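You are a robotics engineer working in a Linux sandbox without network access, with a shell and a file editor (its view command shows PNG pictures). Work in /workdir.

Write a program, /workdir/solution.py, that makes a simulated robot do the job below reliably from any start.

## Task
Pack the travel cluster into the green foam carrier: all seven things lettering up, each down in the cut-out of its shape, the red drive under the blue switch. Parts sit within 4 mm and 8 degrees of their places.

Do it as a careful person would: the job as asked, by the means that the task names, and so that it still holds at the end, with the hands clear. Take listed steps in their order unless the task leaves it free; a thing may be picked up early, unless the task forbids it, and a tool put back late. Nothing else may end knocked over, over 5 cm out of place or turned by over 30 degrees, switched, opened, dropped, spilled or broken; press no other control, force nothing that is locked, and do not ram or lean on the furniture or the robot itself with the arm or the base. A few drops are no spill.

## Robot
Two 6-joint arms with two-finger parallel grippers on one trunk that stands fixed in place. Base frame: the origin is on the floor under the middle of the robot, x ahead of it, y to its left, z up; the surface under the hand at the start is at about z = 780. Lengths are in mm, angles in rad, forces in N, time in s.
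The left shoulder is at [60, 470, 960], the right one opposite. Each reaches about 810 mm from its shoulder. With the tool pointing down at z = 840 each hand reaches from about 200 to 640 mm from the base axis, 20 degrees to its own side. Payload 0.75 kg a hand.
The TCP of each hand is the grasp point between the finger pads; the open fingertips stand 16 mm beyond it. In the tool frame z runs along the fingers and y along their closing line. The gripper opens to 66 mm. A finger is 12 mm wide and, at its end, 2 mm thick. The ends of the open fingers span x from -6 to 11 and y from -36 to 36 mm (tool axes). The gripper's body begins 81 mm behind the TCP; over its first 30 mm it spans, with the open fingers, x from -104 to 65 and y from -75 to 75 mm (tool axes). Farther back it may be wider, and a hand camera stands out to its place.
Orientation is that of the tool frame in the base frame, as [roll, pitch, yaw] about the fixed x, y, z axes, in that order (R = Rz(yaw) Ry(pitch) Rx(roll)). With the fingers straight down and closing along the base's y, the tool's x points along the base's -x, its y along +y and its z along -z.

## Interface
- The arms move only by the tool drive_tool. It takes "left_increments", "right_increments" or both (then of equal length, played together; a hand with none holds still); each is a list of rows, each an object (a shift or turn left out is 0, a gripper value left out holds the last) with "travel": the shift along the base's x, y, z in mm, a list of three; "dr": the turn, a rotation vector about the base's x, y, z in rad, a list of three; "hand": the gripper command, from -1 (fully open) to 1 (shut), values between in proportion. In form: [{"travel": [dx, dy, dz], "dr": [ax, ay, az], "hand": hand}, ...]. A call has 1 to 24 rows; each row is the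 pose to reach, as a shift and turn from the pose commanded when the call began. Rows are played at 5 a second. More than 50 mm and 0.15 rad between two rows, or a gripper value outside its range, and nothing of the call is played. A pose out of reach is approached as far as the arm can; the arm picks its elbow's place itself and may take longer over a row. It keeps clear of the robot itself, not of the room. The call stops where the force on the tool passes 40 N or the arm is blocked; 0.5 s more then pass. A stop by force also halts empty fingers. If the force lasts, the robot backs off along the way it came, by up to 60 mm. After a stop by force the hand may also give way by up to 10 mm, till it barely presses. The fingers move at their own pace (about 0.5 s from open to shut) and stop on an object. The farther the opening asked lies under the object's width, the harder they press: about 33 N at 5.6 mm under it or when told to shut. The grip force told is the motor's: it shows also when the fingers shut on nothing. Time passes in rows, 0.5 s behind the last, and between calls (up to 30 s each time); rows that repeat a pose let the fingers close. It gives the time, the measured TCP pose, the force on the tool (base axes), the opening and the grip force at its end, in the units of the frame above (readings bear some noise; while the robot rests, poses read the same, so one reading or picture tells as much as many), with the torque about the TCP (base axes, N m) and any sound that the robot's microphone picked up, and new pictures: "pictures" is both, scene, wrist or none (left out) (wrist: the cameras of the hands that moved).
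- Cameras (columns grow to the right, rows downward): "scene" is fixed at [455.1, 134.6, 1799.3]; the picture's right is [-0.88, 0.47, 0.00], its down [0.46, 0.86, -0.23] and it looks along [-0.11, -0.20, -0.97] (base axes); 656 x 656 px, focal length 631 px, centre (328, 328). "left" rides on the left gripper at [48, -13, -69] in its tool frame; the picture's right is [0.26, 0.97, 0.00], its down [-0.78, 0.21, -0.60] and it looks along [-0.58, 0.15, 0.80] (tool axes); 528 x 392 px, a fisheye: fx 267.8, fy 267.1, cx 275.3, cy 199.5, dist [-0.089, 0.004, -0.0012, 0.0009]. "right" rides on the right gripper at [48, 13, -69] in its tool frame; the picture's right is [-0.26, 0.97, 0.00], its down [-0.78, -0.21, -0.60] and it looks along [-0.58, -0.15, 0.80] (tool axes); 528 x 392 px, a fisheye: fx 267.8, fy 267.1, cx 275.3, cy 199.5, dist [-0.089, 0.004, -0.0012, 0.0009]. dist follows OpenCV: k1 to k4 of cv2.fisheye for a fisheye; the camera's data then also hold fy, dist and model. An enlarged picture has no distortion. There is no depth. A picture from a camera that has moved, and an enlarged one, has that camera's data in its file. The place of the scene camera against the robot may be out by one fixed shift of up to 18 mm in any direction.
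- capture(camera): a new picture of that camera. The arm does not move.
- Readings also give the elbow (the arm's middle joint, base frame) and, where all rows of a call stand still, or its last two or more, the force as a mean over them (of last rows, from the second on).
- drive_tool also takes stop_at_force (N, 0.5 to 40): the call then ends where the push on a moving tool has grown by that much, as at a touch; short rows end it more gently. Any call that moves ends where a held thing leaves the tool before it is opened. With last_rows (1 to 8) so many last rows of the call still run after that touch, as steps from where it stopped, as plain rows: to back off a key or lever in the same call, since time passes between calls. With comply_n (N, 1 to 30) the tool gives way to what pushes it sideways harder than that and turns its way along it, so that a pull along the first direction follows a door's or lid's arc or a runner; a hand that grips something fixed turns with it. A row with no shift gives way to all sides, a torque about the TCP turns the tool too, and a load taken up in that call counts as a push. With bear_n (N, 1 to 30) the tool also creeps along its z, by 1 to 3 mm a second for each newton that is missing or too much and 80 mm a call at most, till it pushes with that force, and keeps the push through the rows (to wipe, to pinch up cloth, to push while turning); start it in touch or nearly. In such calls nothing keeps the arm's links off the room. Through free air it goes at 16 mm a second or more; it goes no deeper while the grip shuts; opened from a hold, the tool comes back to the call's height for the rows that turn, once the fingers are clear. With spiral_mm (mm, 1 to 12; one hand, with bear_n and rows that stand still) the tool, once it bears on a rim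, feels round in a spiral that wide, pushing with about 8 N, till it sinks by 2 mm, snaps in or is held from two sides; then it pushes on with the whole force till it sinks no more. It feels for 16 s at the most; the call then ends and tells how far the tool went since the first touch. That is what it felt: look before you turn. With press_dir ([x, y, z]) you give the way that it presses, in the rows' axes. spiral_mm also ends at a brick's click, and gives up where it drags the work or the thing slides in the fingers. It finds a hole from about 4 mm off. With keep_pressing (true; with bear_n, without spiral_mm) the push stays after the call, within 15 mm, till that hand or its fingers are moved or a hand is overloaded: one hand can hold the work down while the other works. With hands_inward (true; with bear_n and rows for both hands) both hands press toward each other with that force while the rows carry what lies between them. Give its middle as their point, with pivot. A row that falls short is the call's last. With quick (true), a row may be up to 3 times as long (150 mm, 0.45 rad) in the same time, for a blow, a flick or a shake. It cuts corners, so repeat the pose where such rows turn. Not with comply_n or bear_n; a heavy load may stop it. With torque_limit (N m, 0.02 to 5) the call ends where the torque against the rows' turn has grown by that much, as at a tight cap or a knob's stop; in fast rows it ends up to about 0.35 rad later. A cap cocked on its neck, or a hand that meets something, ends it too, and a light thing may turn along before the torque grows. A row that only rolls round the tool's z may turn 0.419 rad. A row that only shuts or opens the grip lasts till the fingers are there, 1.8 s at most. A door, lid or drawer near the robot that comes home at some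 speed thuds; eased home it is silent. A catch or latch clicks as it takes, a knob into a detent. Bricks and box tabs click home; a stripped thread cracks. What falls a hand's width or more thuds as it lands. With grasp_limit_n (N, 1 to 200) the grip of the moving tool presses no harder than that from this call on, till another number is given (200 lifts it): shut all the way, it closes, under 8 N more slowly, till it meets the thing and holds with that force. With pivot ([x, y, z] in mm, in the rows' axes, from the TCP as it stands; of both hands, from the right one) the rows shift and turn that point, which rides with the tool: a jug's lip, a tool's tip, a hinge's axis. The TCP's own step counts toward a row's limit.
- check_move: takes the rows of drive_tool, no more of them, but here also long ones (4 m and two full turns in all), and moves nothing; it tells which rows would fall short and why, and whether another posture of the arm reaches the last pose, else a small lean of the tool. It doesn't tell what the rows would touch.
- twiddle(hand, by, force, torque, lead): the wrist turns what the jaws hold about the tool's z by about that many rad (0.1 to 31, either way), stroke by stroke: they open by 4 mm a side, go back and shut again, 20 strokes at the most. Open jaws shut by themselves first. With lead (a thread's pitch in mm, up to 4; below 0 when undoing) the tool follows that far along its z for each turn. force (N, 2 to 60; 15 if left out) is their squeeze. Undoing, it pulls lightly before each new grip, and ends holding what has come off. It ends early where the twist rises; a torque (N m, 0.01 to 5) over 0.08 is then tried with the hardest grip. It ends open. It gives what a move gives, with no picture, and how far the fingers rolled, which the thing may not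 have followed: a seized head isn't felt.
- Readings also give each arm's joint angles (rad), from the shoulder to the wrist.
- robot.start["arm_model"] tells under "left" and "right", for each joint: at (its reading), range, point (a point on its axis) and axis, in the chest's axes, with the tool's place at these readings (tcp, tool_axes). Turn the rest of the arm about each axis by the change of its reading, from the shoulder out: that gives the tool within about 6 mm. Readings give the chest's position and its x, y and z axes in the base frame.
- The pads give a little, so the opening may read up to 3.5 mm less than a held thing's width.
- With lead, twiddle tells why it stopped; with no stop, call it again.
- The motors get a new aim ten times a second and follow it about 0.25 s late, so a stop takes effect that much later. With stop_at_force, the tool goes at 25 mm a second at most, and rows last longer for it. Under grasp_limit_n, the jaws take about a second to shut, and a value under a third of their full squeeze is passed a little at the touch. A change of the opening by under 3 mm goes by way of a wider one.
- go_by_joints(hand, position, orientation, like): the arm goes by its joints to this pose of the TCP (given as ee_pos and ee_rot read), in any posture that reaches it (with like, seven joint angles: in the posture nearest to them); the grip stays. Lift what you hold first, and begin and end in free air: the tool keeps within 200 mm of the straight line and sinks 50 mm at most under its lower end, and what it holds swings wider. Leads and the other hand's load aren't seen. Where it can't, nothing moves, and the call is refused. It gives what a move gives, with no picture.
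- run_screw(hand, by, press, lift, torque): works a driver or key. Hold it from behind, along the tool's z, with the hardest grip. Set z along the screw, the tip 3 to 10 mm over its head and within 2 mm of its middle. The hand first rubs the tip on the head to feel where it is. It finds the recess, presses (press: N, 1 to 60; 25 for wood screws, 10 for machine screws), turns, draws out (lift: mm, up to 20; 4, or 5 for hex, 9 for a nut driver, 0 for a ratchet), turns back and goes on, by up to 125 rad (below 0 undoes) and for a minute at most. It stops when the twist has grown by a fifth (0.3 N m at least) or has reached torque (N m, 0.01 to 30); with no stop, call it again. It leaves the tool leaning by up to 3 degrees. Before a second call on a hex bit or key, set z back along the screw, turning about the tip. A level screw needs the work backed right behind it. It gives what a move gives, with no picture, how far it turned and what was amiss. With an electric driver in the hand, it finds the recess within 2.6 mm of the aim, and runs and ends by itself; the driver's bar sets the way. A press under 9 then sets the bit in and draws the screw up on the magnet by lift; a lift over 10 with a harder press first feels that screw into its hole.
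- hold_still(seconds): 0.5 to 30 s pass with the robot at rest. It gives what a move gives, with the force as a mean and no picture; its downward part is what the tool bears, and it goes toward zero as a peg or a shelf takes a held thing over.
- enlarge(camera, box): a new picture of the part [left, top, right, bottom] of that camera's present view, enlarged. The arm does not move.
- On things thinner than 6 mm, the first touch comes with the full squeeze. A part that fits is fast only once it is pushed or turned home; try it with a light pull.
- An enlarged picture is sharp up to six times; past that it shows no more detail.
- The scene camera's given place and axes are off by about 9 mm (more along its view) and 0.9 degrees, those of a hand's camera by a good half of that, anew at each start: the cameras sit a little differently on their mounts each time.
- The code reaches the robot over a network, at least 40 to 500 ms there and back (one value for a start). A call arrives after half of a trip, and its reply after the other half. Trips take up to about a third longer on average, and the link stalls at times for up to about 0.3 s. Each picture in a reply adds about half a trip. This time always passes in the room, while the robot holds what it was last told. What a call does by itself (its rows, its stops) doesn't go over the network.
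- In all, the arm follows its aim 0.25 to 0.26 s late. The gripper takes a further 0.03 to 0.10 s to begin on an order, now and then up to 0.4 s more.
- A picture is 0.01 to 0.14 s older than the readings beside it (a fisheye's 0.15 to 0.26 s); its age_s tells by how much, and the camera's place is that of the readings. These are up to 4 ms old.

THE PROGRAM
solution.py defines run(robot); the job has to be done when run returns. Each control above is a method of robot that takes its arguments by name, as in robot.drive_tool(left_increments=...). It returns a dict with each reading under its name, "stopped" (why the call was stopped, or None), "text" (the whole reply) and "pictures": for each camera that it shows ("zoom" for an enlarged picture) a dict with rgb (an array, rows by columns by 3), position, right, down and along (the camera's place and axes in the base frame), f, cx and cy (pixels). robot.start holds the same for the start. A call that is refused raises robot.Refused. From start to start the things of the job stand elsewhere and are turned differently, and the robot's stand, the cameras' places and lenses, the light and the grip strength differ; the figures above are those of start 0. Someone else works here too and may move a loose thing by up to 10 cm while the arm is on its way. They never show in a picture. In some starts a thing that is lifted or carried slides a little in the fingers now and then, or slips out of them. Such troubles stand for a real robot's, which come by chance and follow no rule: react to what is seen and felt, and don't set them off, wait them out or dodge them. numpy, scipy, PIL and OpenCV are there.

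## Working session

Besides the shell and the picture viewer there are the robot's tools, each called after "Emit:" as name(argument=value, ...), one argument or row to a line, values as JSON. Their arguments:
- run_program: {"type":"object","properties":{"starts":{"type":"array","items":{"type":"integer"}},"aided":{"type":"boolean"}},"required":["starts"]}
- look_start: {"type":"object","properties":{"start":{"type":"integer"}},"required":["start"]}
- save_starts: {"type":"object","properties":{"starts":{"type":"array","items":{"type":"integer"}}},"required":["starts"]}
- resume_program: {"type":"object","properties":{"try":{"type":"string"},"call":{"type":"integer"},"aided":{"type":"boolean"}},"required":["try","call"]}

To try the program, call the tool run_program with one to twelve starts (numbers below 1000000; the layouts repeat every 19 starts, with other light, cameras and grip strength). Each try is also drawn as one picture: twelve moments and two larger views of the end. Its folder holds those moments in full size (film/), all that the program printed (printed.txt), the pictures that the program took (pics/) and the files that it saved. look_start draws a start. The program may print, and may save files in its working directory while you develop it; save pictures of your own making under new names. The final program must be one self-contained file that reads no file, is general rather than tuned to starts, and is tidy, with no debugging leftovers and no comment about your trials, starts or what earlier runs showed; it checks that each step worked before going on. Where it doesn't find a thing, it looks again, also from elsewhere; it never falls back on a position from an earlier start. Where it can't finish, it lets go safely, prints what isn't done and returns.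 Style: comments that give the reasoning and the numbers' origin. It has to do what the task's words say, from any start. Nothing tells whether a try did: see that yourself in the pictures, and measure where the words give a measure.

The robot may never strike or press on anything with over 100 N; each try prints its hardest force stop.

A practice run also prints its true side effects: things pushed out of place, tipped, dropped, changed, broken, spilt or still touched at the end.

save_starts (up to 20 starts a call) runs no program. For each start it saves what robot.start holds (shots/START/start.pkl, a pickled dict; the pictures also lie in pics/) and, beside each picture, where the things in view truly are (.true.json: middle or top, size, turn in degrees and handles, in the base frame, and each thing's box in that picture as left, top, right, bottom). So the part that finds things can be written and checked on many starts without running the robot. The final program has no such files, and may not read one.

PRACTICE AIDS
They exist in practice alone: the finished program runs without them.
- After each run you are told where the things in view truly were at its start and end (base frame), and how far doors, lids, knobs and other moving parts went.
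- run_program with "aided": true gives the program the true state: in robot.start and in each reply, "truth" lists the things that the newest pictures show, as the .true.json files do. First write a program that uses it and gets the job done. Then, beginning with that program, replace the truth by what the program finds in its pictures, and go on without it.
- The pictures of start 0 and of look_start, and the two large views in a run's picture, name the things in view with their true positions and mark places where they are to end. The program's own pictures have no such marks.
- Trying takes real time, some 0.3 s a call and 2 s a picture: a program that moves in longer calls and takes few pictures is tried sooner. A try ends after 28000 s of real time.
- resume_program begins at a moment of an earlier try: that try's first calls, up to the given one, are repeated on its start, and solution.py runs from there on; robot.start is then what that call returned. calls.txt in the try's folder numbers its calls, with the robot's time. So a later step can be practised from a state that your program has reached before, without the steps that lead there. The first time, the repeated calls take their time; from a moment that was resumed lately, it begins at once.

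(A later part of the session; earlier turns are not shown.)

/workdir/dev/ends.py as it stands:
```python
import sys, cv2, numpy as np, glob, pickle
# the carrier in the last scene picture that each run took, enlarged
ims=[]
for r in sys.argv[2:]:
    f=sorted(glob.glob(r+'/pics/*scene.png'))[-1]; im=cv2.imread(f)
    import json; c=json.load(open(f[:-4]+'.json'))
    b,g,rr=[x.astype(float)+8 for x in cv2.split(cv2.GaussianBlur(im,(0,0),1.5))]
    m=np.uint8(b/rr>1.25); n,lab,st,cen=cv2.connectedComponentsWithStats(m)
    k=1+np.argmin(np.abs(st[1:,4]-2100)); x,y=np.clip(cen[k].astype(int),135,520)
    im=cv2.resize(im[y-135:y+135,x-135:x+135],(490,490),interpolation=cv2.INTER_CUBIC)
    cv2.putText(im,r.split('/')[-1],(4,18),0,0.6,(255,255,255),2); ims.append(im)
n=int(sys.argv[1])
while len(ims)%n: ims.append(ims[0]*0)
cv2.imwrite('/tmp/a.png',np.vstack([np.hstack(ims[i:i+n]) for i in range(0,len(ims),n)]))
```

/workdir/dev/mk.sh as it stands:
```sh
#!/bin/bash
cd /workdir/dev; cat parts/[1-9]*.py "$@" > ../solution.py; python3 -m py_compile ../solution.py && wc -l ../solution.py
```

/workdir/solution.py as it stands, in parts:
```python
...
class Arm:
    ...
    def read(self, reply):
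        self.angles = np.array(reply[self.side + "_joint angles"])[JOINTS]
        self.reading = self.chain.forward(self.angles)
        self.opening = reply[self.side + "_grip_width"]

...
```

```bash
cd /workdir/dev; awk 'length>120' parts/*.py; ./mk.sh harness.py; wc -l /workdir/solution.py; python3 -c "import ast;ast.parse(open('/workdir/solution.py').read())"; ls /workdir/runs | tail -20
```

```text
2017 ../solution.py
2017 /workdir/solution.py
025_start25
025_start5
025_start7
025_start9
026_start100
026_start101
026_start94
026_start95
026_start96
026_start97
026_start98
026_start99
027_start103
027_start104
027_start105
027_start106
027_start108
027_start112
027_start117
027_start136
```

```bash
cd /workdir/runs; python3 ../dev/ends.py 4 027_start*
```

```text
(no output)
```

View /tmp/a.png

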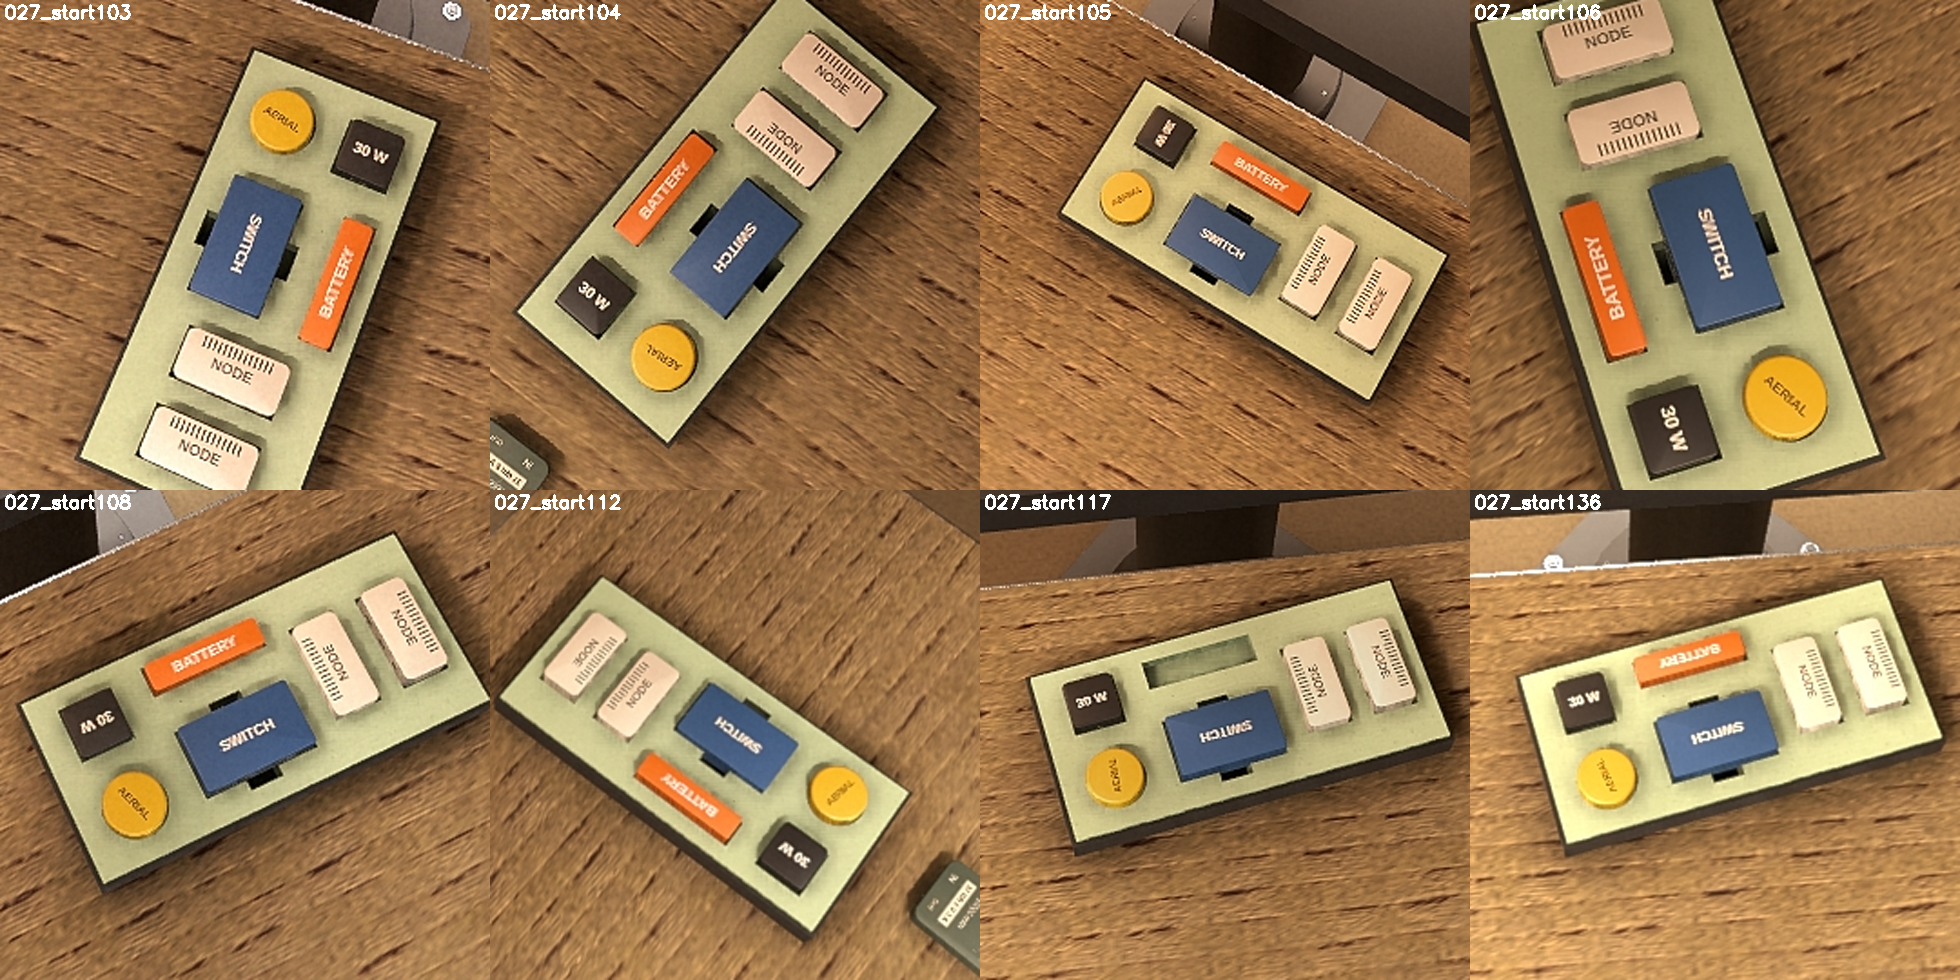

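Emit:
run_program(
  starts=[117,106,98,91,107,109,110,111],
)

```text
start 117: the program ran to its end; ended at 592 s after 259 calls; force stops 0; side effects: none; picture: runs/029_start117/film.png
truly, at the start (base frame, mm): green foam carrier middle [415.0, -45.0, 797.0], turned -90.0 degrees; red pocket drive middle [290.0, -171.0, 788.0], turned 81.0 degrees; blue pocket switch middle [500.0, 222.0, 791.0], turned 2.0 degrees; white slim node middle [329.0, 229.0, 791.0], turned 90.0 degrees; white slim node middle [530.0, -295.0, 791.0], turned -1.0 degrees; orange battery middle [357.0, -500.0, 792.0], turned -160.0 degrees; black charger middle [582.0, -116.0, 794.0], turned 119.0 degrees; yellow puck aerial middle [373.0, -371.0, 791.0], turned 141.0 degrees; foam wedge middle [556.0, -413.0, 789.0], turned -90.0 degrees; thin foam sliver middle [620.0, -465.0, 781.0], turned -90.0 degrees; router lead usb plug middle [715.0, -240.0, 784.0], turned 37.0 degrees
truly, at the end (base frame, mm): green foam carrier middle [393.0, -33.0, 797.0], turned -77.0 degrees; blue pocket switch middle [420.0, -47.0, 813.0], turned -77.0 degrees; white slim node middle [363.0, 93.0, 814.0], turned 13.0 degrees; white slim node middle [378.0, 35.0, 814.0], turned -167.0 degrees; orange battery middle [349.0, -65.0, 813.0], turned -77.0 degrees; black charger middle [382.0, -159.0, 811.0], turned 102.0 degrees; yellow puck aerial middle [452.0, -143.0, 813.0], turned 178.0 degrees
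truly, parts that move: charge level button slides from 0 (shut) to 1 (open) mm: -0 at the start, -0 to -0 on the way, -0 at the end
All seven things are packed.

start 106: the program ran to its end; ended at 550 s after 275 calls; force stops 0; side effects: none; picture: runs/029_start106/film.png
truly, at the start (base frame, mm): green foam carrier middle [542.0, -63.0, 797.0], turned 7.0 degrees; red pocket drive middle [327.0, -336.0, 788.0], turned -54.0 degrees; blue pocket switch middle [347.0, 127.0, 791.0], turned 18.0 degrees; white slim node middle [540.0, 121.0, 791.0], turned -152.0 degrees; white slim node middle [511.0, -459.0, 791.0], turned -114.0 degrees; orange battery middle [513.0, -336.0, 792.0], turned 135.0 degrees; black charger middle [359.0, -234.0, 794.0], turned -131.0 degrees; yellow puck aerial middle [359.0, -448.0, 791.0], turned 137.0 degrees; foam wedge middle [606.0, -363.0, 789.0], turned -90.0 degrees
truly, at the end (base frame, mm): green foam carrier middle [548.0, -75.0, 797.0], turned 2.0 degrees; blue pocket switch middle [566.0, -51.0, 813.0], turned 2.0 degrees; white slim node middle [417.0, -80.0, 814.0], turned 92.0 degrees; white slim node middle [477.0, -78.0, 814.0], turned 92.0 degrees; orange battery middle [571.0, -123.0, 813.0], turned -178.0 degrees; black charger middle [670.0, -107.0, 811.0], turned 2.0 degrees; yellow puck aerial middle [667.0, -37.0, 813.0], turned 55.0 degrees
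truly, parts that move: charge level button slides from 0 (shut) to 1 (open) mm: -0 at the start, -0 to -0 on the way, -0 at the end
All seven things are packed.

start 98: the program ran to its end; ended at 668 s after 305 calls; force stops 0; side effects: none; picture: runs/029_start98/film.png
truly, at the start (base frame, mm): green foam carrier middle [415.0, -45.0, 797.0], turned -90.0 degrees; red pocket drive middle [290.0, -171.0, 788.0], turned 81.0 degrees; blue pocket switch middle [500.0, 222.0, 791.0], turned 2.0 degrees; white slim node middle [329.0, 229.0, 791.0], turned 90.0 degrees; white slim node middle [530.0, -295.0, 791.0], turned -1.0 degrees; orange battery middle [357.0, -500.0, 792.0], turned -160.0 degrees; black charger middle [582.0, -116.0, 794.0], turned 119.0 degrees; yellow puck aerial middle [373.0, -371.0, 791.0], turned 141.0 degrees; foam wedge middle [556.0, -413.0, 789.0], turned -90.0 degrees; router lead usb plug middle [715.0, -240.0, 784.0], turned 37.0 degrees
truly, at the end (base frame, mm): green foam carrier middle [398.0, -40.0, 797.0], turned -75.0 degrees; blue pocket switch middle [425.0, -54.0, 813.0], turned -76.0 degrees; white slim node middle [363.0, 86.0, 814.0], turned 16.0 degrees; white slim node middle [380.0, 28.0, 814.0], turned -165.0 degrees; orange battery middle [354.0, -72.0, 813.0], turned -75.0 degrees; black charger middle [391.0, -165.0, 811.0], turned 105.0 degrees; yellow puck aerial middle [460.0, -148.0, 813.0], turned -180.0 degrees
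truly, parts that move: charge level button slides from 0 (shut) to 1 (open) mm: -0 at the start, -0 to -0 on the way, -0 at the end
the left arm was stopped: stopped in row 14 (left hand): the held thing left the tool; the commanded pose is now the measured one
the right arm was stopped: stopped in row 3 (right hand): the held thing left the tool; the commanded pose is now the measured one
the blue switch is no longer where it was
a finger has met something on its way down
All seven things are packed.

start 91: the program ran to its end; ended at 416 s after 212 calls; force stops 0; side effects: none; picture: runs/029_start91/film.png
truly, at the start (base frame, mm): green foam carrier middle [443.0, -27.0, 797.0], turned -85.0 degrees; red pocket drive middle [302.0, -321.0, 788.0], turned 114.0 degrees; blue pocket switch middle [336.0, 220.0, 791.0], turned -132.0 degrees; white slim node middle [284.0, 89.0, 791.0], turned -96.0 degrees; white slim node middle [480.0, -509.0, 791.0], turned 85.0 degrees; orange battery middle [473.0, -287.0, 792.0], turned 70.0 degrees; black charger middle [368.0, -432.0, 794.0], turned 49.0 degrees; yellow puck aerial middle [293.0, -53.0, 791.0], turned 161.0 degrees; foam wedge middle [556.0, -413.0, 789.0], turned -90.0 degrees; thin foam sliver middle [620.0, -465.0, 781.0], turned -90.0 degrees
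truly, at the end (base frame, mm): green foam carrier middle [438.0, -28.0, 797.0], turned -85.0 degrees; blue pocket switch middle [463.0, -45.0, 813.0], turned -85.0 degrees; white slim node middle [427.0, 103.0, 814.0], turned -175.0 degrees; white slim node middle [431.0, 41.0, 814.0], turned -175.0 degrees; orange battery middle [390.0, -54.0, 813.0], turned 95.0 degrees; black charger middle [411.0, -150.0, 811.0], turned 95.0 degrees; yellow puck aerial middle [482.0, -145.0, 813.0], turned 136.0 degrees
truly, parts that move: charge level button slides from 0 (shut) to 1 (open) mm: -0 at the start, -0 to -0 on the way, -0 at the end
All seven things are packed.

start 107: the program ran to its end; ended at 732 s after 355 calls; force stops 0; side effects: none; picture: runs/029_start107/film.png
truly, at the start (base frame, mm): green foam carrier middle [600.0, 121.0, 797.0], turned -179.0 degrees; red pocket drive middle [414.0, -35.0, 788.0], turned -61.0 degrees; blue pocket switch middle [527.0, 273.0, 791.0], turned 171.0 degrees; white slim node middle [436.0, 283.0, 791.0], turned 91.0 degrees; white slim node middle [445.0, -154.0, 791.0], turned -22.0 degrees; orange battery middle [431.0, -383.0, 792.0], turned 68.0 degrees; black charger middle [502.0, -69.0, 794.0], turned 97.0 degrees; yellow puck aerial middle [615.0, -81.0, 791.0], turned 40.0 degrees
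truly, at the end (base frame, mm): green foam carrier middle [626.0, 122.0, 797.0], turned -163.0 degrees; blue pocket switch middle [614.0, 94.0, 813.0], turned -163.0 degrees; white slim node middle [693.0, 144.0, 814.0], turned -73.0 degrees; white slim node middle [751.0, 161.0, 814.0], turned -73.0 degrees; orange battery middle [593.0, 164.0, 813.0], turned -164.0 degrees; black charger middle [500.0, 120.0, 811.0], turned 108.0 degrees; yellow puck aerial middle [521.0, 53.0, 813.0], turned 61.0 degrees
truly, parts that move: charge level button slides from 0 (shut) to 1 (open) mm: -0 at the start, -0 to -0 on the way, -0 at the end
All seven things are packed.

start 109: the program ran to its end; ended at 579 s after 304 calls; force stops 0; side effects: none; picture: runs/029_start109/film.png
truly, at the start (base frame, mm): green foam carrier middle [562.0, 0.0, 797.0], turned 123.0 degrees; red pocket drive middle [334.0, -266.0, 788.0], turned 98.0 degrees; blue pocket switch middle [570.0, 268.0, 791.0], turned 7.0 degrees; white slim node middle [439.0, 251.0, 791.0], turned -165.0 degrees; white slim node middle [518.0, -447.0, 791.0], turned -16.0 degrees; orange battery middle [416.0, -273.0, 792.0], turned 72.0 degrees; black charger middle [346.0, -359.0, 794.0], turned 83.0 degrees; yellow puck aerial middle [422.0, -379.0, 791.0], turned 159.0 degrees
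truly, at the end (base frame, mm): green foam carrier middle [571.0, 11.0, 797.0], turned 124.0 degrees; blue pocket switch middle [539.0, 15.0, 813.0], turned -55.0 degrees; white slim node middle [610.0, -48.0, 814.0], turned 34.0 degrees; white slim node middle [643.0, -99.0, 814.0], turned -146.0 degrees; orange battery middle [600.0, 54.0, 813.0], turned -56.0 degrees; black charger middle [534.0, 130.0, 811.0], turned -56.0 degrees; yellow puck aerial middle [475.0, 91.0, 813.0], turned -124.0 degrees
truly, parts that move: charge level button slides from 0 (shut) to 1 (open) mm: -0 at the start, -0 to -0 on the way, -0 at the end
All seven things are packed.

start 110: the program ran to its end; ended at 446 s after 217 calls; force stops 0; side effects: none; picture: runs/029_start110/film.png
truly, at the start (base frame, mm): green foam carrier middle [443.0, -27.0, 797.0], turned -85.0 degrees; red pocket drive middle [302.0, -321.0, 788.0], turned 114.0 degrees; blue pocket switch middle [336.0, 220.0, 791.0], turned -132.0 degrees; white slim node middle [284.0, 89.0, 791.0], turned -96.0 degrees; white slim node middle [480.0, -509.0, 791.0], turned 85.0 degrees; orange battery middle [473.0, -288.0, 792.0], turned 70.0 degrees; black charger middle [368.0, -432.0, 794.0], turned 49.0 degrees; yellow puck aerial middle [293.0, -53.0, 791.0], turned 161.0 degrees; foam wedge middle [556.0, -413.0, 789.0], turned -90.0 degrees; thin foam sliver middle [620.0, -466.0, 781.0], turned -90.0 degrees
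truly, at the end (base frame, mm): green foam carrier middle [439.0, -27.0, 797.0], turned -85.0 degrees; blue pocket switch middle [464.0, -44.0, 813.0], turned -85.0 degrees; white slim node middle [427.0, 105.0, 814.0], turned -175.0 degrees; white slim node middle [432.0, 43.0, 814.0], turned -175.0 degrees; orange battery middle [390.0, -52.0, 813.0], turned 95.0 degrees; black charger middle [412.0, -149.0, 811.0], turned 95.0 degrees; yellow puck aerial middle [483.0, -144.0, 813.0], turned 132.0 degrees
truly, parts that move: charge level button slides from 0 (shut) to 1 (open) mm: -0 at the start, -0 to -0 on the way, -0 at the end
All seven things are packed.

start 111: the program ran to its end; ended at 626 s after 293 calls; force stops 0; side effects: none; picture: runs/029_start111/film.png
truly, at the start (base frame, mm): green foam carrier middle [520.0, 30.0, 797.0], turned 31.0 degrees; red pocket drive middle [283.0, -223.0, 788.0], turned -131.0 degrees; blue pocket switch middle [525.0, 275.0, 791.0], turned -53.0 degrees; white slim node middle [267.0, 105.0, 791.0], turned -92.0 degrees; white slim node middle [339.0, -379.0, 791.0], turned 21.0 degrees; orange battery middle [371.0, -216.0, 792.0], turned 74.0 degrees; black charger middle [592.0, -197.0, 794.0], turned 135.0 degrees; yellow puck aerial middle [454.0, -410.0, 791.0], turned -40.0 degrees
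truly, at the end (base frame, mm): green foam carrier middle [522.0, 29.0, 797.0], turned 27.0 degrees; blue pocket switch middle [529.0, 58.0, 813.0], turned 27.0 degrees; white slim node middle [405.0, -32.0, 814.0], turned -63.0 degrees; white slim node middle [459.0, -5.0, 814.0], turned 117.0 degrees; orange battery middle [564.0, -6.0, 813.0], turned 28.0 degrees; black charger middle [647.0, 49.0, 811.0], turned 117.0 degrees; yellow puck aerial middle [614.0, 113.0, 813.0], turned -174.0 degrees
truly, parts that move: charge level button slides from 0 (shut) to 1 (open) mm: -0 at the start, -0 to -0 on the way, -0 at the end
the red drive lies otherwise than was planned for
the right arm was stopped: stopped in row 2 (right hand): the held thing left the tool; the commanded pose is now the measured one
All seven things are packed.
```

```bash
cd /workdir/runs; grep "  shift" 029*/log.txt | head -40; grep -E "^==|^!!|inserted False" 029_start98/log.txt; python3 ../dev/ends.py 4 029_start*
```

```text
029_start106/log.txt:  shift [  5.1   4.2 -22.1] [(array([-0.8, -1.9, -1.4]), np.float64(3.5), np.float64(0.9)), (array([-3. ,  0.3,  0.3]), np.float64(-2.4), np.float64(0.98))]
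029_start107/log.txt:  shift [ 22.9   2.  -19.4] [(array([-0.6,  0.4, -3.1]), np.float64(-0.2), np.float64(0.91)), (array([ 1.4, -0.8, -0.7]), np.float64(0.5), np.float64(0.9))]
029_start109/log.txt:  shift [ 4.5  5.9 12.1] [(array([-1.1, -1.1, -0.5]), np.float64(2.1), np.float64(0.95)), (array([-4.9, -1.5,  6.2]), np.float64(0.6), np.float64(0.95))]
029_start110/log.txt:  shift [-12.1   6.8 -13.9] [(array([ 4.4, -1.8, -4.3]), np.float64(-0.5), np.float64(0.94)), (array([ 1.3,  3.6, -0.7]), np.float64(-2.6), np.float64(0.95))]
029_start111/log.txt:  shift [ -7.1 -16.7  15.9] [(array([1. , 2.3, 1.4]), np.float64(-1.7), np.float64(0.93)), (array([-0.4, -0.1, -0.5]), np.float64(0.8), np.float64(0.92))]
029_start117/log.txt:  shift [18.9 -5.6 -6.5] [(array([4.7, 1.6, 6. ]), np.float64(-6.3), np.float64(0.92)), (array([-3.8, -0.3,  1.1]), np.float64(-0.4), np.float64(0.97))]
029_start91/log.txt:  shift [30.3 21.9 18.7] [(array([ 4.5, -1.7, -3.8]), np.float64(-1.6), np.float64(0.94)), (array([1.7, 3.6, 0.1]), np.float64(-2.4), np.float64(0.99))]
029_start98/log.txt:  shift [-13.1   2.1  -4. ] [(array([4.8, 1.3, 6. ]), np.float64(-6.7), np.float64(0.97)), (array([-3.5, -0. ,  0.9]), np.float64(-0.2), np.float64(0.97))]
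== drag black charger [-26.1 -30.3   0. ] right lean -20 t=34 cpu=5 mem=183
== pack white node from [326.2 227.1 780. ] left lean -0 t=69 cpu=9 mem=330
== pack yellow aerial from [ 370.  -373.7  780. ] right lean -0 t=135 cpu=12 mem=336
== pack orange battery from [ 354.2 -503.9  780. ] right lean -0 t=190 cpu=16 mem=336
== pack black charger from [ 556.4 -147.9  780. ] right lean 10 t=259 cpu=20 mem=338
== drag carrier [-20.   0.  15.] left lean -0 t=328 cpu=24 mem=338
== pack white node from [ 527.6 -297.6  780. ] right lean -10 t=366 cpu=27 mem=338
== drag carrier [20.  0.  0.] right lean -10 t=444 cpu=32 mem=338
== pack red drive from [ 286.9 -173.4  780. ] right lean -10 t=486 cpu=34 mem=338
== pack blue switch from [497.4 220.1 780. ] left lean -20 t=567 cpu=37 mem=338
!! the left arm was stopped: stopped in row 14 (left hand): the held thing left the tool; the commanded pose is now the measured one
== pack blue switch from [417.8 -56.5 810.9] right lean -0 t=621 cpu=39 mem=338
!! the right arm was stopped: stopped in row 3 (right hand): the held thing left the tool; the commanded pose is now the measured one
== turn blue switch [23. 56. 94.] from [417.6 -20.8 808.7] to [498. 112.] 90 left lean 61 t=656 cpu=42 mem=338
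!! the blue switch is no longer where it was
== turn blue switch [94. 23. 56.] from [406.2 -58.3 806.3] to [514.   0.] 180 right lean -29 t=678 cpu=45 mem=338
!! a finger has met something on its way down
== pack blue switch from [433.5 -62.1 805.1] right lean -10 t=727 cpu=49 mem=338
!! All seven things are packed.
```

View /tmp/a.png

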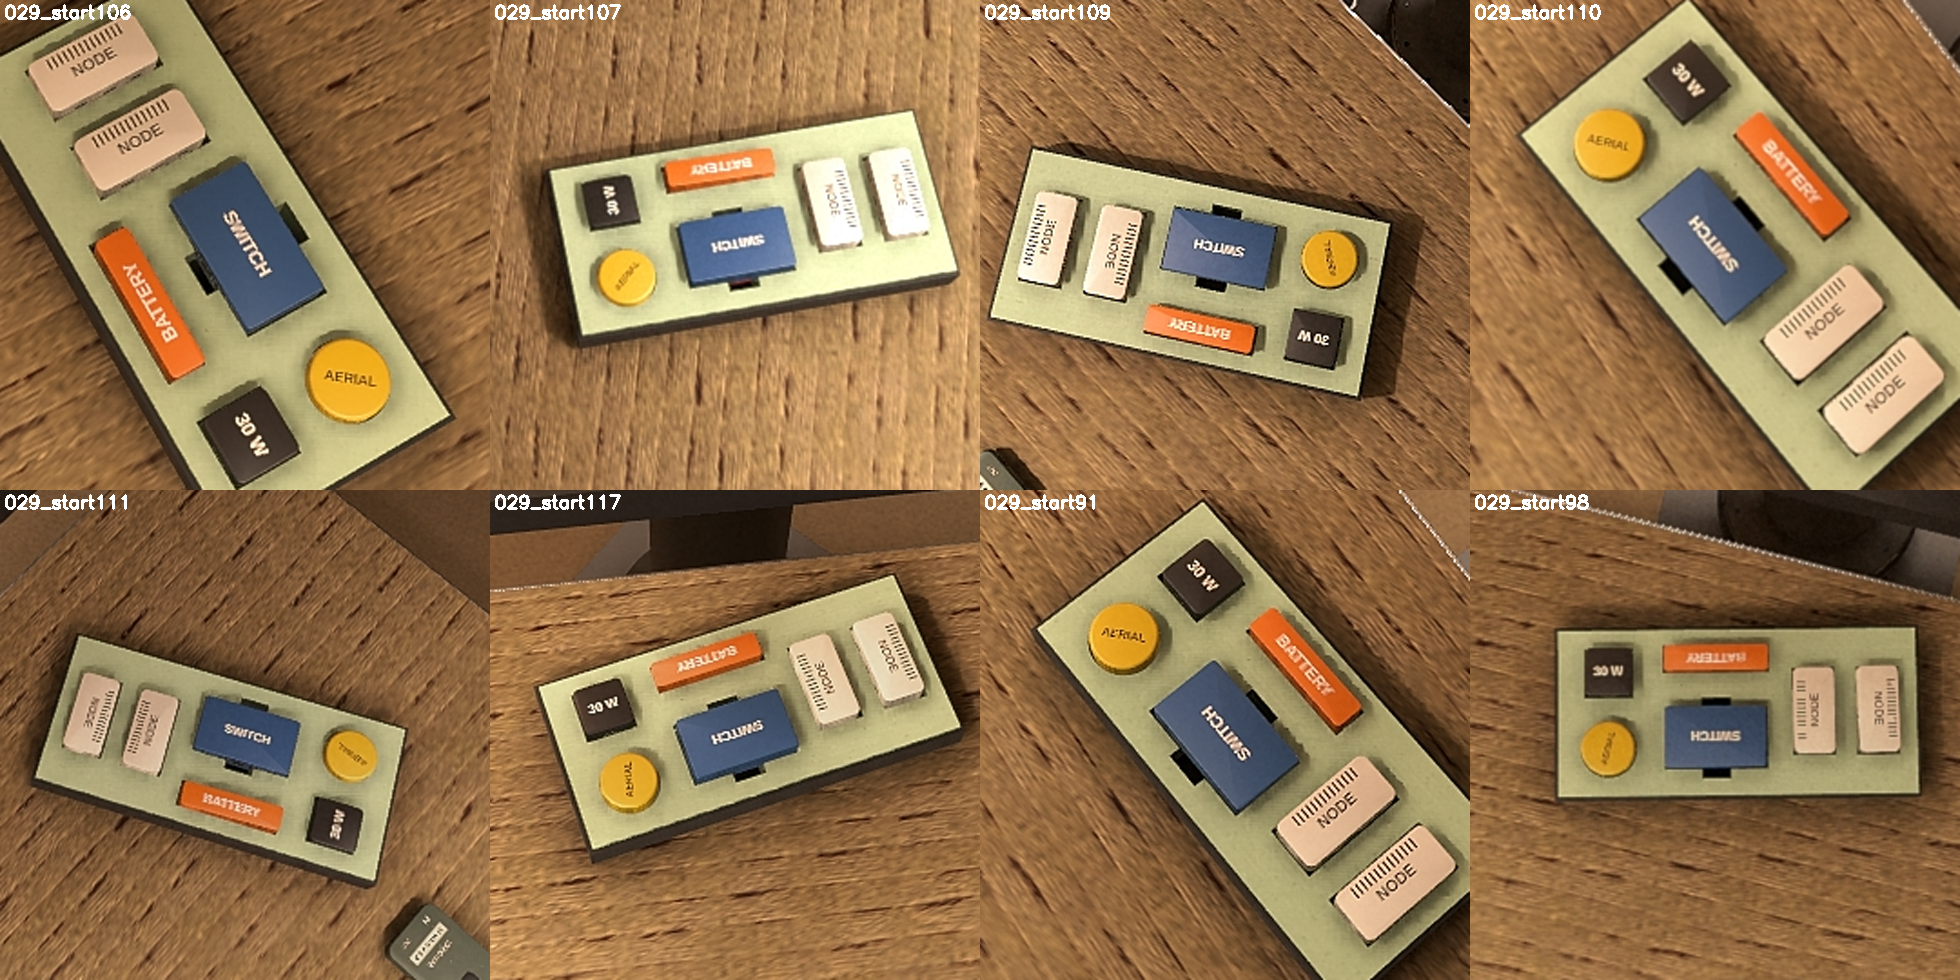

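```bash
cd /workdir/dev; rm -rf parts_029; cp -r parts parts_029; ./mk.sh; wc -l /workdir/solution.py; sed -n 1,420p /workdir/solution.py
```

```text
1949 ../solution.py
1949 /workdir/solution.py
"""Pack the seven things of the travel cluster into the green foam carrier.

The work is a loop: look at the whole table, choose one step, make it, check it.

- The scene camera finds the carrier and the things by their colours and outlines.
- The arms' readings err by more than a cut-out's clearance, so every grip and every insertion is
  steered by the hand's camera, which sees the fingers, the thing and the carrier in one picture.
- A thing goes in tilted, one corner first, and the cut-out's walls lead it to its place.
- What one hand cannot reach is set down for the other, or is slid nearer. If that is the carrier,
  it is slid back at the end.
- A thing that slips out is looked for again, and is turned lettering up if it fell on another face.

Lengths are in mm and angles in rad, in the robot's base frame unless another is named.
"""

import copy
import itertools
from collections import Counter, namedtuple
from functools import partial

import cv2
import numpy as np
from scipy.ndimage import gaussian_filter
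from scipy.spatial import ConvexHull, cKDTree
from scipy.spatial.transform import Rotation

DEG = np.pi / 180
UP = np.array([0.0, 0.0, 1.0])


# ---------------------------------------------------------------- poses (4 x 4 matrices, mm)

def pose(rot, place):
    m = np.zeros(np.shape(rot)[:-2] + (4, 4))
    m[..., :3, :3], m[..., :3, 3], m[..., 3, 3] = rot, place, 1
    return m


def inverse(m):
    return np.linalg.inv(m)


def apply(m, points):
    """Points given in the frame(s) m, in the frame that m is given in."""
    place = m[:3, 3] if m.ndim == 2 else m[..., None, :3, 3]
    return np.asarray(points, float) @ np.swapaxes(m[..., :3, :3], -1, -2) + place


def turn(vector):
    return cv2.Rodrigues(np.asarray(vector, float))[0]


def about(axis, angle):
    """The turn(s) about the x (0), y (1) or z (2) axis."""
    rot = np.zeros(np.shape(angle) + (3, 3))
    a, b = (axis + 1) % 3, (axis + 2) % 3
    rot[..., axis, axis] = 1
    rot[..., a, a] = rot[..., b, b] = np.cos(angle)
    rot[..., b, a], rot[..., a, b] = np.sin(angle), -np.sin(angle)
    return rot


def turn_vector(rot):
    return Rotation.from_matrix(rot).as_rotvec()


def level(x, y, z, yaw=0.0):
    return pose(about(2, yaw), [x, y, z])


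def shifted(m, by):
    return pose(m[..., :3, :3], m[..., :3, 3] + by)


def raised(m, by):
    return shifted(m, UP * by)


def yaw_of(m):
    return np.arctan2(m[..., 1, 0], m[..., 0, 0])


def tilt_of(m):
    return np.arccos(np.clip(m[2, 2], -1, 1))


def wrap(angle, period=2 * np.pi):
    return (angle + period / 2) % period - period / 2


def norm(v):
    return np.linalg.norm(v, axis=-1)


def unit(v):
    return v / (norm(v)[..., None] + 1e-12)


def difference(a, b):
    """Shift and turn that take pose b to pose a, in the axes that both are given in."""
    return np.r_[a[:3, 3] - b[:3, 3], turn_vector(a[:3, :3] @ b[:3, :3].T)]


def between(a, b, share):
    step = difference(b, a) * share
    return pose(turn(step[3:]) @ a[:3, :3], a[:3, 3] + step[:3])


class Trouble(Exception):
    """A step did not work; the hands are in a state from which the job can go on."""


class Stopped(Trouble):
    """The robot ended a move early, for a force or a block."""


# ---------------------------------------------------------------- the things and the carrier
# All sizes were measured in close pictures. A thing's frame lies in the middle of its underside,
# x along its length; the carrier's frame lies in the middle of the foam's top.

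TABLE = 780.0
FOAM_TOP = TABLE + 34
FOAM = np.array([334.0, 154.0])
CLEARANCE = 1.2                  # between a thing and each wall of its cut-out
PROUD = 11.0                     # how far the packed things stand over the foam


def rounded_ring(length, width, radius, z):
    """Points round a level rectangle with rounded corners, anticlockwise."""
    arcs = np.linspace(0, np.pi / 2, 12 if radius > 10 else 5)
    ring = []
    for quarter, signs in enumerate([(1, 1), (-1, 1), (-1, -1), (1, -1)]):
        angles = arcs + quarter * np.pi / 2
        middle = (np.array([length, width]) / 2 - radius) * signs
        ring.append(middle + radius * np.c_[np.cos(angles), np.sin(angles)])
    ring = np.vstack(ring)
    return np.c_[ring, np.full(len(ring), z)]


class Kind:
    """A kind of thing: a box with rounded upright edges and a 1 mm bevel."""

    def __init__(self, name, colour, size, radius):
        self.name, self.colour, self.size = name, colour, np.array(size, float)
        self.length, self.width, self.height = self.size
        self.radius, self.round = radius, 2 * radius == self.width
        # The turn about the vertical after which it fits its cut-out again.
        self.period = np.pi / 8 if self.round else np.pi / 2 if self.length == self.width else np.pi
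        self.like_turns = pose(about(2, np.arange(0, 2 * np.pi - 0.01, self.period)), 0)
        self.hull = np.vstack([
            rounded_ring(self.length - 2 * bevel, self.width - 2 * bevel, radius - bevel, z)
            for bevel, z in [(1, 0), (0, 1), (0, self.height - 1), (1, self.height)]])
        self.flat = self     # the same thing lying lettering up


class Lie(Kind):
    """A thing that rests on another face after a fall, or on its way back to lying lettering up.

    `rot` turns it so. A quarter turn that brings its x end to the top makes it the `next` kind."""

    def __init__(self, flat, rot, next_kind, next_yaw=0.0):
        size = np.round(np.abs(rot) @ flat.size)
        super().__init__(flat.name, flat.colour, size, flat.radius if size[2] == flat.height else 2)
        self.flat, self.flat_pose = flat, pose(rot, UP * self.height / 2 - rot @ UP * flat.height / 2)
        self.hull = apply(self.flat_pose, flat.hull)
        self.next = next_kind
        self.next_pose = pose(about(1, np.pi / 2) @ about(2, next_yaw), [-self.length / 2, 0, self.height / 2])


def add_lies(kind):
    """On its end, a thing has its lettering toward x, as far as that is known."""
    kind.on_end = Lie(kind, about(1, np.pi / 2) @ about(2, np.pi), kind, np.pi)
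    kind.on_end.period, kind.on_end.like_turns = 2 * np.pi, np.eye(4)[None]
    kind.blank = Lie(kind, about(0, np.pi), kind.on_end)
    kind.shapes = [kind, kind.on_end]     # those that differ in their outline
    if kind.length > kind.width > kind.height:
        kind.shapes.append(Lie(kind, about(0, np.pi / 2), kind.on_end, np.pi / 2))
    return kind


DRIVE = add_lies(Kind("red drive", "red", (72, 44, 16), 5))
SWITCH = add_lies(Kind("blue switch", "blue", (94, 56, 23), 4))
NODE = add_lies(Kind("white node", "white", (80, 38, 22), 7))
BATTERY = add_lies(Kind("orange battery", "orange", (97, 24, 24), 4))
CHARGER = add_lies(Kind("black charger", "black", (44, 44, 28), 5))
AERIAL = add_lies(Kind("yellow aerial", "yellow", (50, 50, 23), 25))
CARRIER = Kind("carrier", "foam", (342, 162, FOAM_TOP - TABLE), 2)


class Pocket:
    """A cut-out: its rim and its floor as poses of the thing in the carrier's frame."""

    def __init__(self, kind, x, y, yaw=0.0, rim=0.0, top=PROUD):
        self.kind = kind
        self.rim = level(x, y, rim, yaw)
        self.floor = level(x, y, top - kind.height, yaw)
        self.size = kind.size[:2] + 2 * CLEARANCE


DRIVE_POCKET = Pocket(DRIVE, 20, 24, rim=-12, top=-13)     # it is cut into the floor of the next
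SWITCH_POCKET = Pocket(SWITCH, 20, 24)
POCKETS = [DRIVE_POCKET, SWITCH_POCKET, Pocket(NODE, -131, 0, np.pi / 2), Pocket(NODE, -71, 0, np.pi / 2),
           Pocket(BATTERY, 20, -50), Pocket(CHARGER, 120, -37), Pocket(AERIAL, 120, 34)]
NOTCH = np.array([28.0, 76.0])   # the finger room across the switch's cut-out


def along_edges(corners, step):
    """Evenly spread points on a closed line, and its direction at each."""
    ahead = np.roll(corners, -1, 0) - corners
    ends = np.r_[0, np.cumsum(norm(ahead))]
    marks = np.arange(step / 2, ends[-1], step)
    side = np.searchsorted(ends, marks, "right") - 1
    return corners[side] + unit(ahead[side]) * (marks - ends[side])[:, None], unit(ahead[side])


def foam_edges():
    """Points on the edges of the foam's top, and at each the way off the foam."""
    (a, b), (c, d) = SWITCH_POCKET.size / 2, NOTCH / 2
    half = np.array([(a, -b, 0), (a, b, 0), (c, b, 0), (c, d, 0), (-c, d, 0), (-c, b, 0)])
    rings = [rounded_ring(*FOAM, 0, 0)[::-1], apply(SWITCH_POCKET.rim, np.vstack([half, -half]))]
    for pocket in POCKETS[2:]:
        radius = pocket.size[0] / 2 if pocket.kind.round else 0
        rings.append(apply(pocket.rim, rounded_ring(*pocket.size, radius, 0)))
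    points, ahead = (np.vstack(part) for part in zip(*[along_edges(ring, 4.0) for ring in rings]))
    return points, np.cross(UP, ahead)


FOAM_EDGES = foam_edges()


# ---------------------------------------------------------------- the fingers
# Corners in the tool frame, y counted outward from the finger's inner face (from the hand cameras).

FINGERTIP = 16.0
FINGER_OUTLINE = np.array([(13.8, 13.3, -8), (9.3, 1.7, 16), (9.3, 0, 16), (-0.8, 0, 16), (-11.7, 3, -15)])
FINGER_PARTS = [np.vstack([FINGER_OUTLINE, [(-0.8, 1.7, 16), (-9.7, 14, -9), (15, 3, -15)]]),
                np.array([(x, y, z) for x, y, z in
                          [(-12, 3, -15), (-10, 14, -8), (-11, 24, -12), (-14, 30, -24), (-26, 36, -55),
                           (-26, 5, -55), (15, 3, -15), (14, 14, -8), (15, 24, -12), (17, 30, -24),
                           (22, 36, -55), (22, 5, -55)]])]


def finger(points, side, opening):
    """Points of the finger on one side (-1 or 1), in the tool frame."""
    return (points + [0, opening / 2, 0]) * [1, side, 1]


# ---------------------------------------------------------------- pictures
# A pixel's tone is (log red/green, log blue/green, log green) less that of the table's wood in the
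# same camera, which takes out colour cast and brightness. Each colour is a line of tones, from
# pale under glare to full, with the range of its log green.

COLOURS = {
    "wood": ([(-0.03, 0.04), (0.1, -0.08)], (-1.3, 0.35)),
    "foam": ([(-0.29, 0.2), (-0.29, 0.13), (-0.38, 0.0)], (-1.2, 0.8)),
    "white": ([(-0.09, 0.2), (-0.3, 0.38), (-0.32, 0.47)], (-0.1, 1.0)),
    "black": ([(0.0, 0.2), (-0.16, 0.31), (-0.3, 0.47)], (-3.0, -0.3)),
    "blue": ([(-0.42, 0.6), (-0.58, 0.75), (-1.1, 1.1)], (-1.6, 0.3)),
    "red": ([(0.25, 0.3), (0.44, 0.27), (0.9, 0.1), (1.4, 0.15)], (-2.0, 0.2)),
    "orange": ([(0.15, 0.05), (0.45, -0.45), (0.6, -0.8), (0.9, -1.4)], (-0.1, 0.5)),
    "yellow": ([(-0.2, -0.12), (-0.18, -0.35), (0.0, -0.6), (0.05, -1.6)], (0.0, 0.9)),
}
TONE_LOW, TONE_STEP, TONE_BINS = np.array([-1.2, -1.8, -2.6]), np.array([0.04, 0.04, 0.1]), (66, 76, 36)


def colour_table():
    """For each bin of tones the number of the nearest colour."""
    tones = TONE_LOW + TONE_STEP * (np.moveaxis(np.indices(TONE_BINS), 0, -1) + 0.5)
    distances = []
    for line, (dark, bright) in COLOURS.values():
        dots = np.vstack([np.linspace(a, b, 12) for a, b in zip(line, line[1:])])
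        off_line = norm(tones[:, :, 0, None, :2] - dots).min(-1)[..., None]
        distances.append(np.hypot(off_line, 0.5 * (tones[..., 2] - np.clip(tones[..., 2], dark, bright))))
    return np.argmin(distances, 0).astype(np.uint8)


COLOUR_TABLE = colour_table()


def tone_bins(tones):
    return np.clip((tones - TONE_LOW) / TONE_STEP, 0, np.array(TONE_BINS) - 1).astype(int)


def sample(image, pixels):
    pixels = np.asarray(pixels, np.float32)
    return cv2.remap(image, pixels[..., 0], pixels[..., 1], cv2.INTER_LINEAR)


def grid(middle, reach, step, z):
    """Points of a level square; rows run along y, columns along x."""
    marks = np.arange(-reach, reach + step / 2, step)
    x, y = np.meshgrid(middle[0] + marks, middle[1] + marks)
    return np.dstack([x, y, np.full_like(x, z)])


def camera_pose(picture):
    axes = np.transpose([picture["right"], picture["down"], picture["along"]])
    return pose(Rotation.from_matrix(axes).as_matrix(), picture["position"])


class View:
    """A picture with the pose of its camera. `clear` marks the pixels that may be judged."""

    def __init__(self, picture, at, wood=None):
        self.pose, self.rgb, self.bend = at, picture["rgb"], picture.get("dist")
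        self.focal = np.array([picture["f"], picture.get("fy", picture["f"])])
        self.centre = np.array([picture["cx"], picture["cy"]])
        self.light = ((self.rgb.astype(np.float32) / 255 + 0.055) / 1.055) ** 2.4
        self.clear = np.ones(self.rgb.shape[:2], np.float32)
        if self.bend is not None:    # the fisheye's circle ends 267 px from its centre
            rows, columns = np.indices(self.clear.shape)
            self.clear[np.hypot(columns - self.centre[0], rows - self.centre[1]) > 261] = 0
        red, green, blue = cv2.split(np.log(cv2.GaussianBlur(self.rgb.astype(np.float32), (0, 0), 0.6) + 6))
        self.tone = np.dstack([red - green, blue - green, green])
        self.wood = self.wood_tone() if wood is None else wood
        self.tone -= self.wood
        self.colours = COLOUR_TABLE[tuple(np.moveaxis(tone_bins(self.tone), -1, 0))]

    def wood_tone(self):
        """The median of what is brown on the table in front of the robot.

        The fingers are as brown and fill half a hand camera's view, but are at least twice as dark."""
        pixels = self.project(grid((600, 0), 300, 4, TABLE))
        tones = sample(self.tone, pixels)[sample(self.clear, pixels) > 0.99]
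        brown = tones[(np.abs(tones[:, :2] - [0.35, -0.5]) < 0.25).all(1)]
        if len(brown) < 100:
            return np.array([0.31, -0.46, 4.8], np.float32)     # the usual one
        return np.median(brown[brown[:, 2] > np.percentile(brown[:, 2], 90) - np.log(2)], 0)

    def project(self, points):
        """The pixels of points in the room; `bend` holds a fisheye's four coefficients."""
        seen = apply(inverse(self.pose), points)
        if self.bend is None:
            return seen[..., :2] / np.maximum(seen[..., 2:], 1e-3) * self.focal + self.centre
        angle = np.arctan2(norm(seen[..., :2]), seen[..., 2])
        inside = np.minimum(angle, 1.3) ** 2
        radius = angle * (1 + sum(k * inside ** (i + 1) for i, k in enumerate(self.bend)))
        return unit(seen[..., :2]) * radius[..., None] * self.focal + self.centre

    def at_height(self, at, z):
        """A pose shifted along the line of sight to a height."""
        ray = self.pose[:3, 3] - at[:3, 3]
        return shifted(at, ray * (z - at[2, 3]) / ray[2])

    def shows(self, *colours):
        """An image that is 1 where a pixel has one of these colours."""
        return np.float32([colour in colours for colour in COLOURS])[self.colours]

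    def silhouette(self, points):
        """Those of a convex body's points that make its outline, in order."""
        rays = points - self.pose[:3, 3]
        ahead = unit(unit(rays).mean(0))
        across = unit(np.cross(self.pose[:3, 1], ahead))
        flat = rays @ np.c_[across, np.cross(ahead, across)] / np.maximum(rays @ ahead, 1)[:, None]
        return points[cv2.convexHull(flat.astype(np.float32) * 1000, returnPoints=False)[:, 0]]

    def outline(self, points, sunk_to=-np.inf):
        """Points along a convex body's outline above a height, and at each the way off the body."""
        corners = self.silhouette(np.c_[points[:, :2], np.maximum(points[:, 2], sunk_to)])
        line, ahead = along_edges(corners, 1.5)
        outward = unit(np.cross(ahead, line - self.pose[:3, 3]))
        return line, outward * np.sign(((line - corners.mean(0)) * outward).sum(1))[:, None]

    def beside(self, points, outline):
        """Which points show at least 5 px outside an outline."""
        return (unit(points - self.pose[:3, 3]) @ outline[1].T).max(1) > 5 / self.focal[0]

    def without(self, bodies, margin=3):
        """The same view with what these convex bodies cover left unjudged."""
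        other = copy.copy(self)
        other.clear = self.clear.copy()
        for points in bodies:
            line = self.project(self.outline(points)[0])
            line = np.round(np.clip(line, -2000, 2000)).astype(np.int32)
            cv2.fillPoly(other.clear, [line], 0)
            cv2.polylines(other.clear, [line], True, 0, 2 * margin)
        return other

    def from_above(self, image, points):
        """An image's values at points of the room, and how well each is seen."""
        pixels = self.project(points)
        seen = sample(self.clear, pixels)
        return sample(image, pixels) * seen, seen


# ---------------------------------------------------------------- finding things roughly

def beyond(points, lines):
    """How far each point lies outside the region within lines given as rows (x, y, offset)."""
    return (points[..., :2] @ lines[:, :2].T + lines[:, 2]).max(-1, initial=-np.inf)


def search(view, colours, size, z, middle, reach, step, yaws, edges=np.zeros((0, 3))):
    """Where level rectangles (with one yaw: discs) of some colours lie: [(score, pose)], best first.

    The score is the share of the colours inside the shape, less a fine for the same colours in a
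    ring round it; what is hidden, or beyond the table's edges, counts for little."""
    points = grid(middle, reach + size[0] / 2, step, z)
    found, seen = (image * (beyond(points, edges) < 0) for image in view.from_above(view.shows(*colours), points))
    found = cv2.morphologyEx(found, cv2.MORPH_CLOSE, np.ones((5, 5)))    # fills in the lettering
    pad = int((norm(size[:2]) / 2 + 12) / step) + 1
    spots = grid((0, 0), pad * step, step, 0)
    outside = [(np.abs(spots @ turn([0, 0, yaw]))[..., :2] - size[:2] / 2).max(-1) for yaw in yaws]
    if len(yaws) == 1:
        outside = [norm(spots) - size[0] / 2]
    kernels = [[(area / area.sum()).astype(np.float32) for area in (gap < 0, (gap > 4) & (gap < 12))]
               for gap in outside]
    padded = [np.pad(image, pad) for image in (found, seen)]
    out = []
    for left, top, wide, high, area in cv2.connectedComponentsWithStats(np.uint8(found > 0.5))[2][1:]:
        if not 0.2 < area * step ** 2 / (size[0] * size[1]) < 8:
            continue
        parts = [image[top:top + high + 2 * pad, left:left + wide + 2 * pad] for image in padded]
        scores = []
        for pair in kernels:
            (inner, inner_seen), (ring, ring_seen) = (
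                [cv2.matchTemplate(part, kernel, cv2.TM_CCORR) for part in parts] for kernel in pair)
            scores.append(inner / (0.7 * inner_seen + 0.3) - 1.5 * ring / (0.7 * ring_seen + 0.3))
        yaw, row, column = np.unravel_index(np.argmax(scores), np.shape(scores))
        place = points[top + row, left + column]
```

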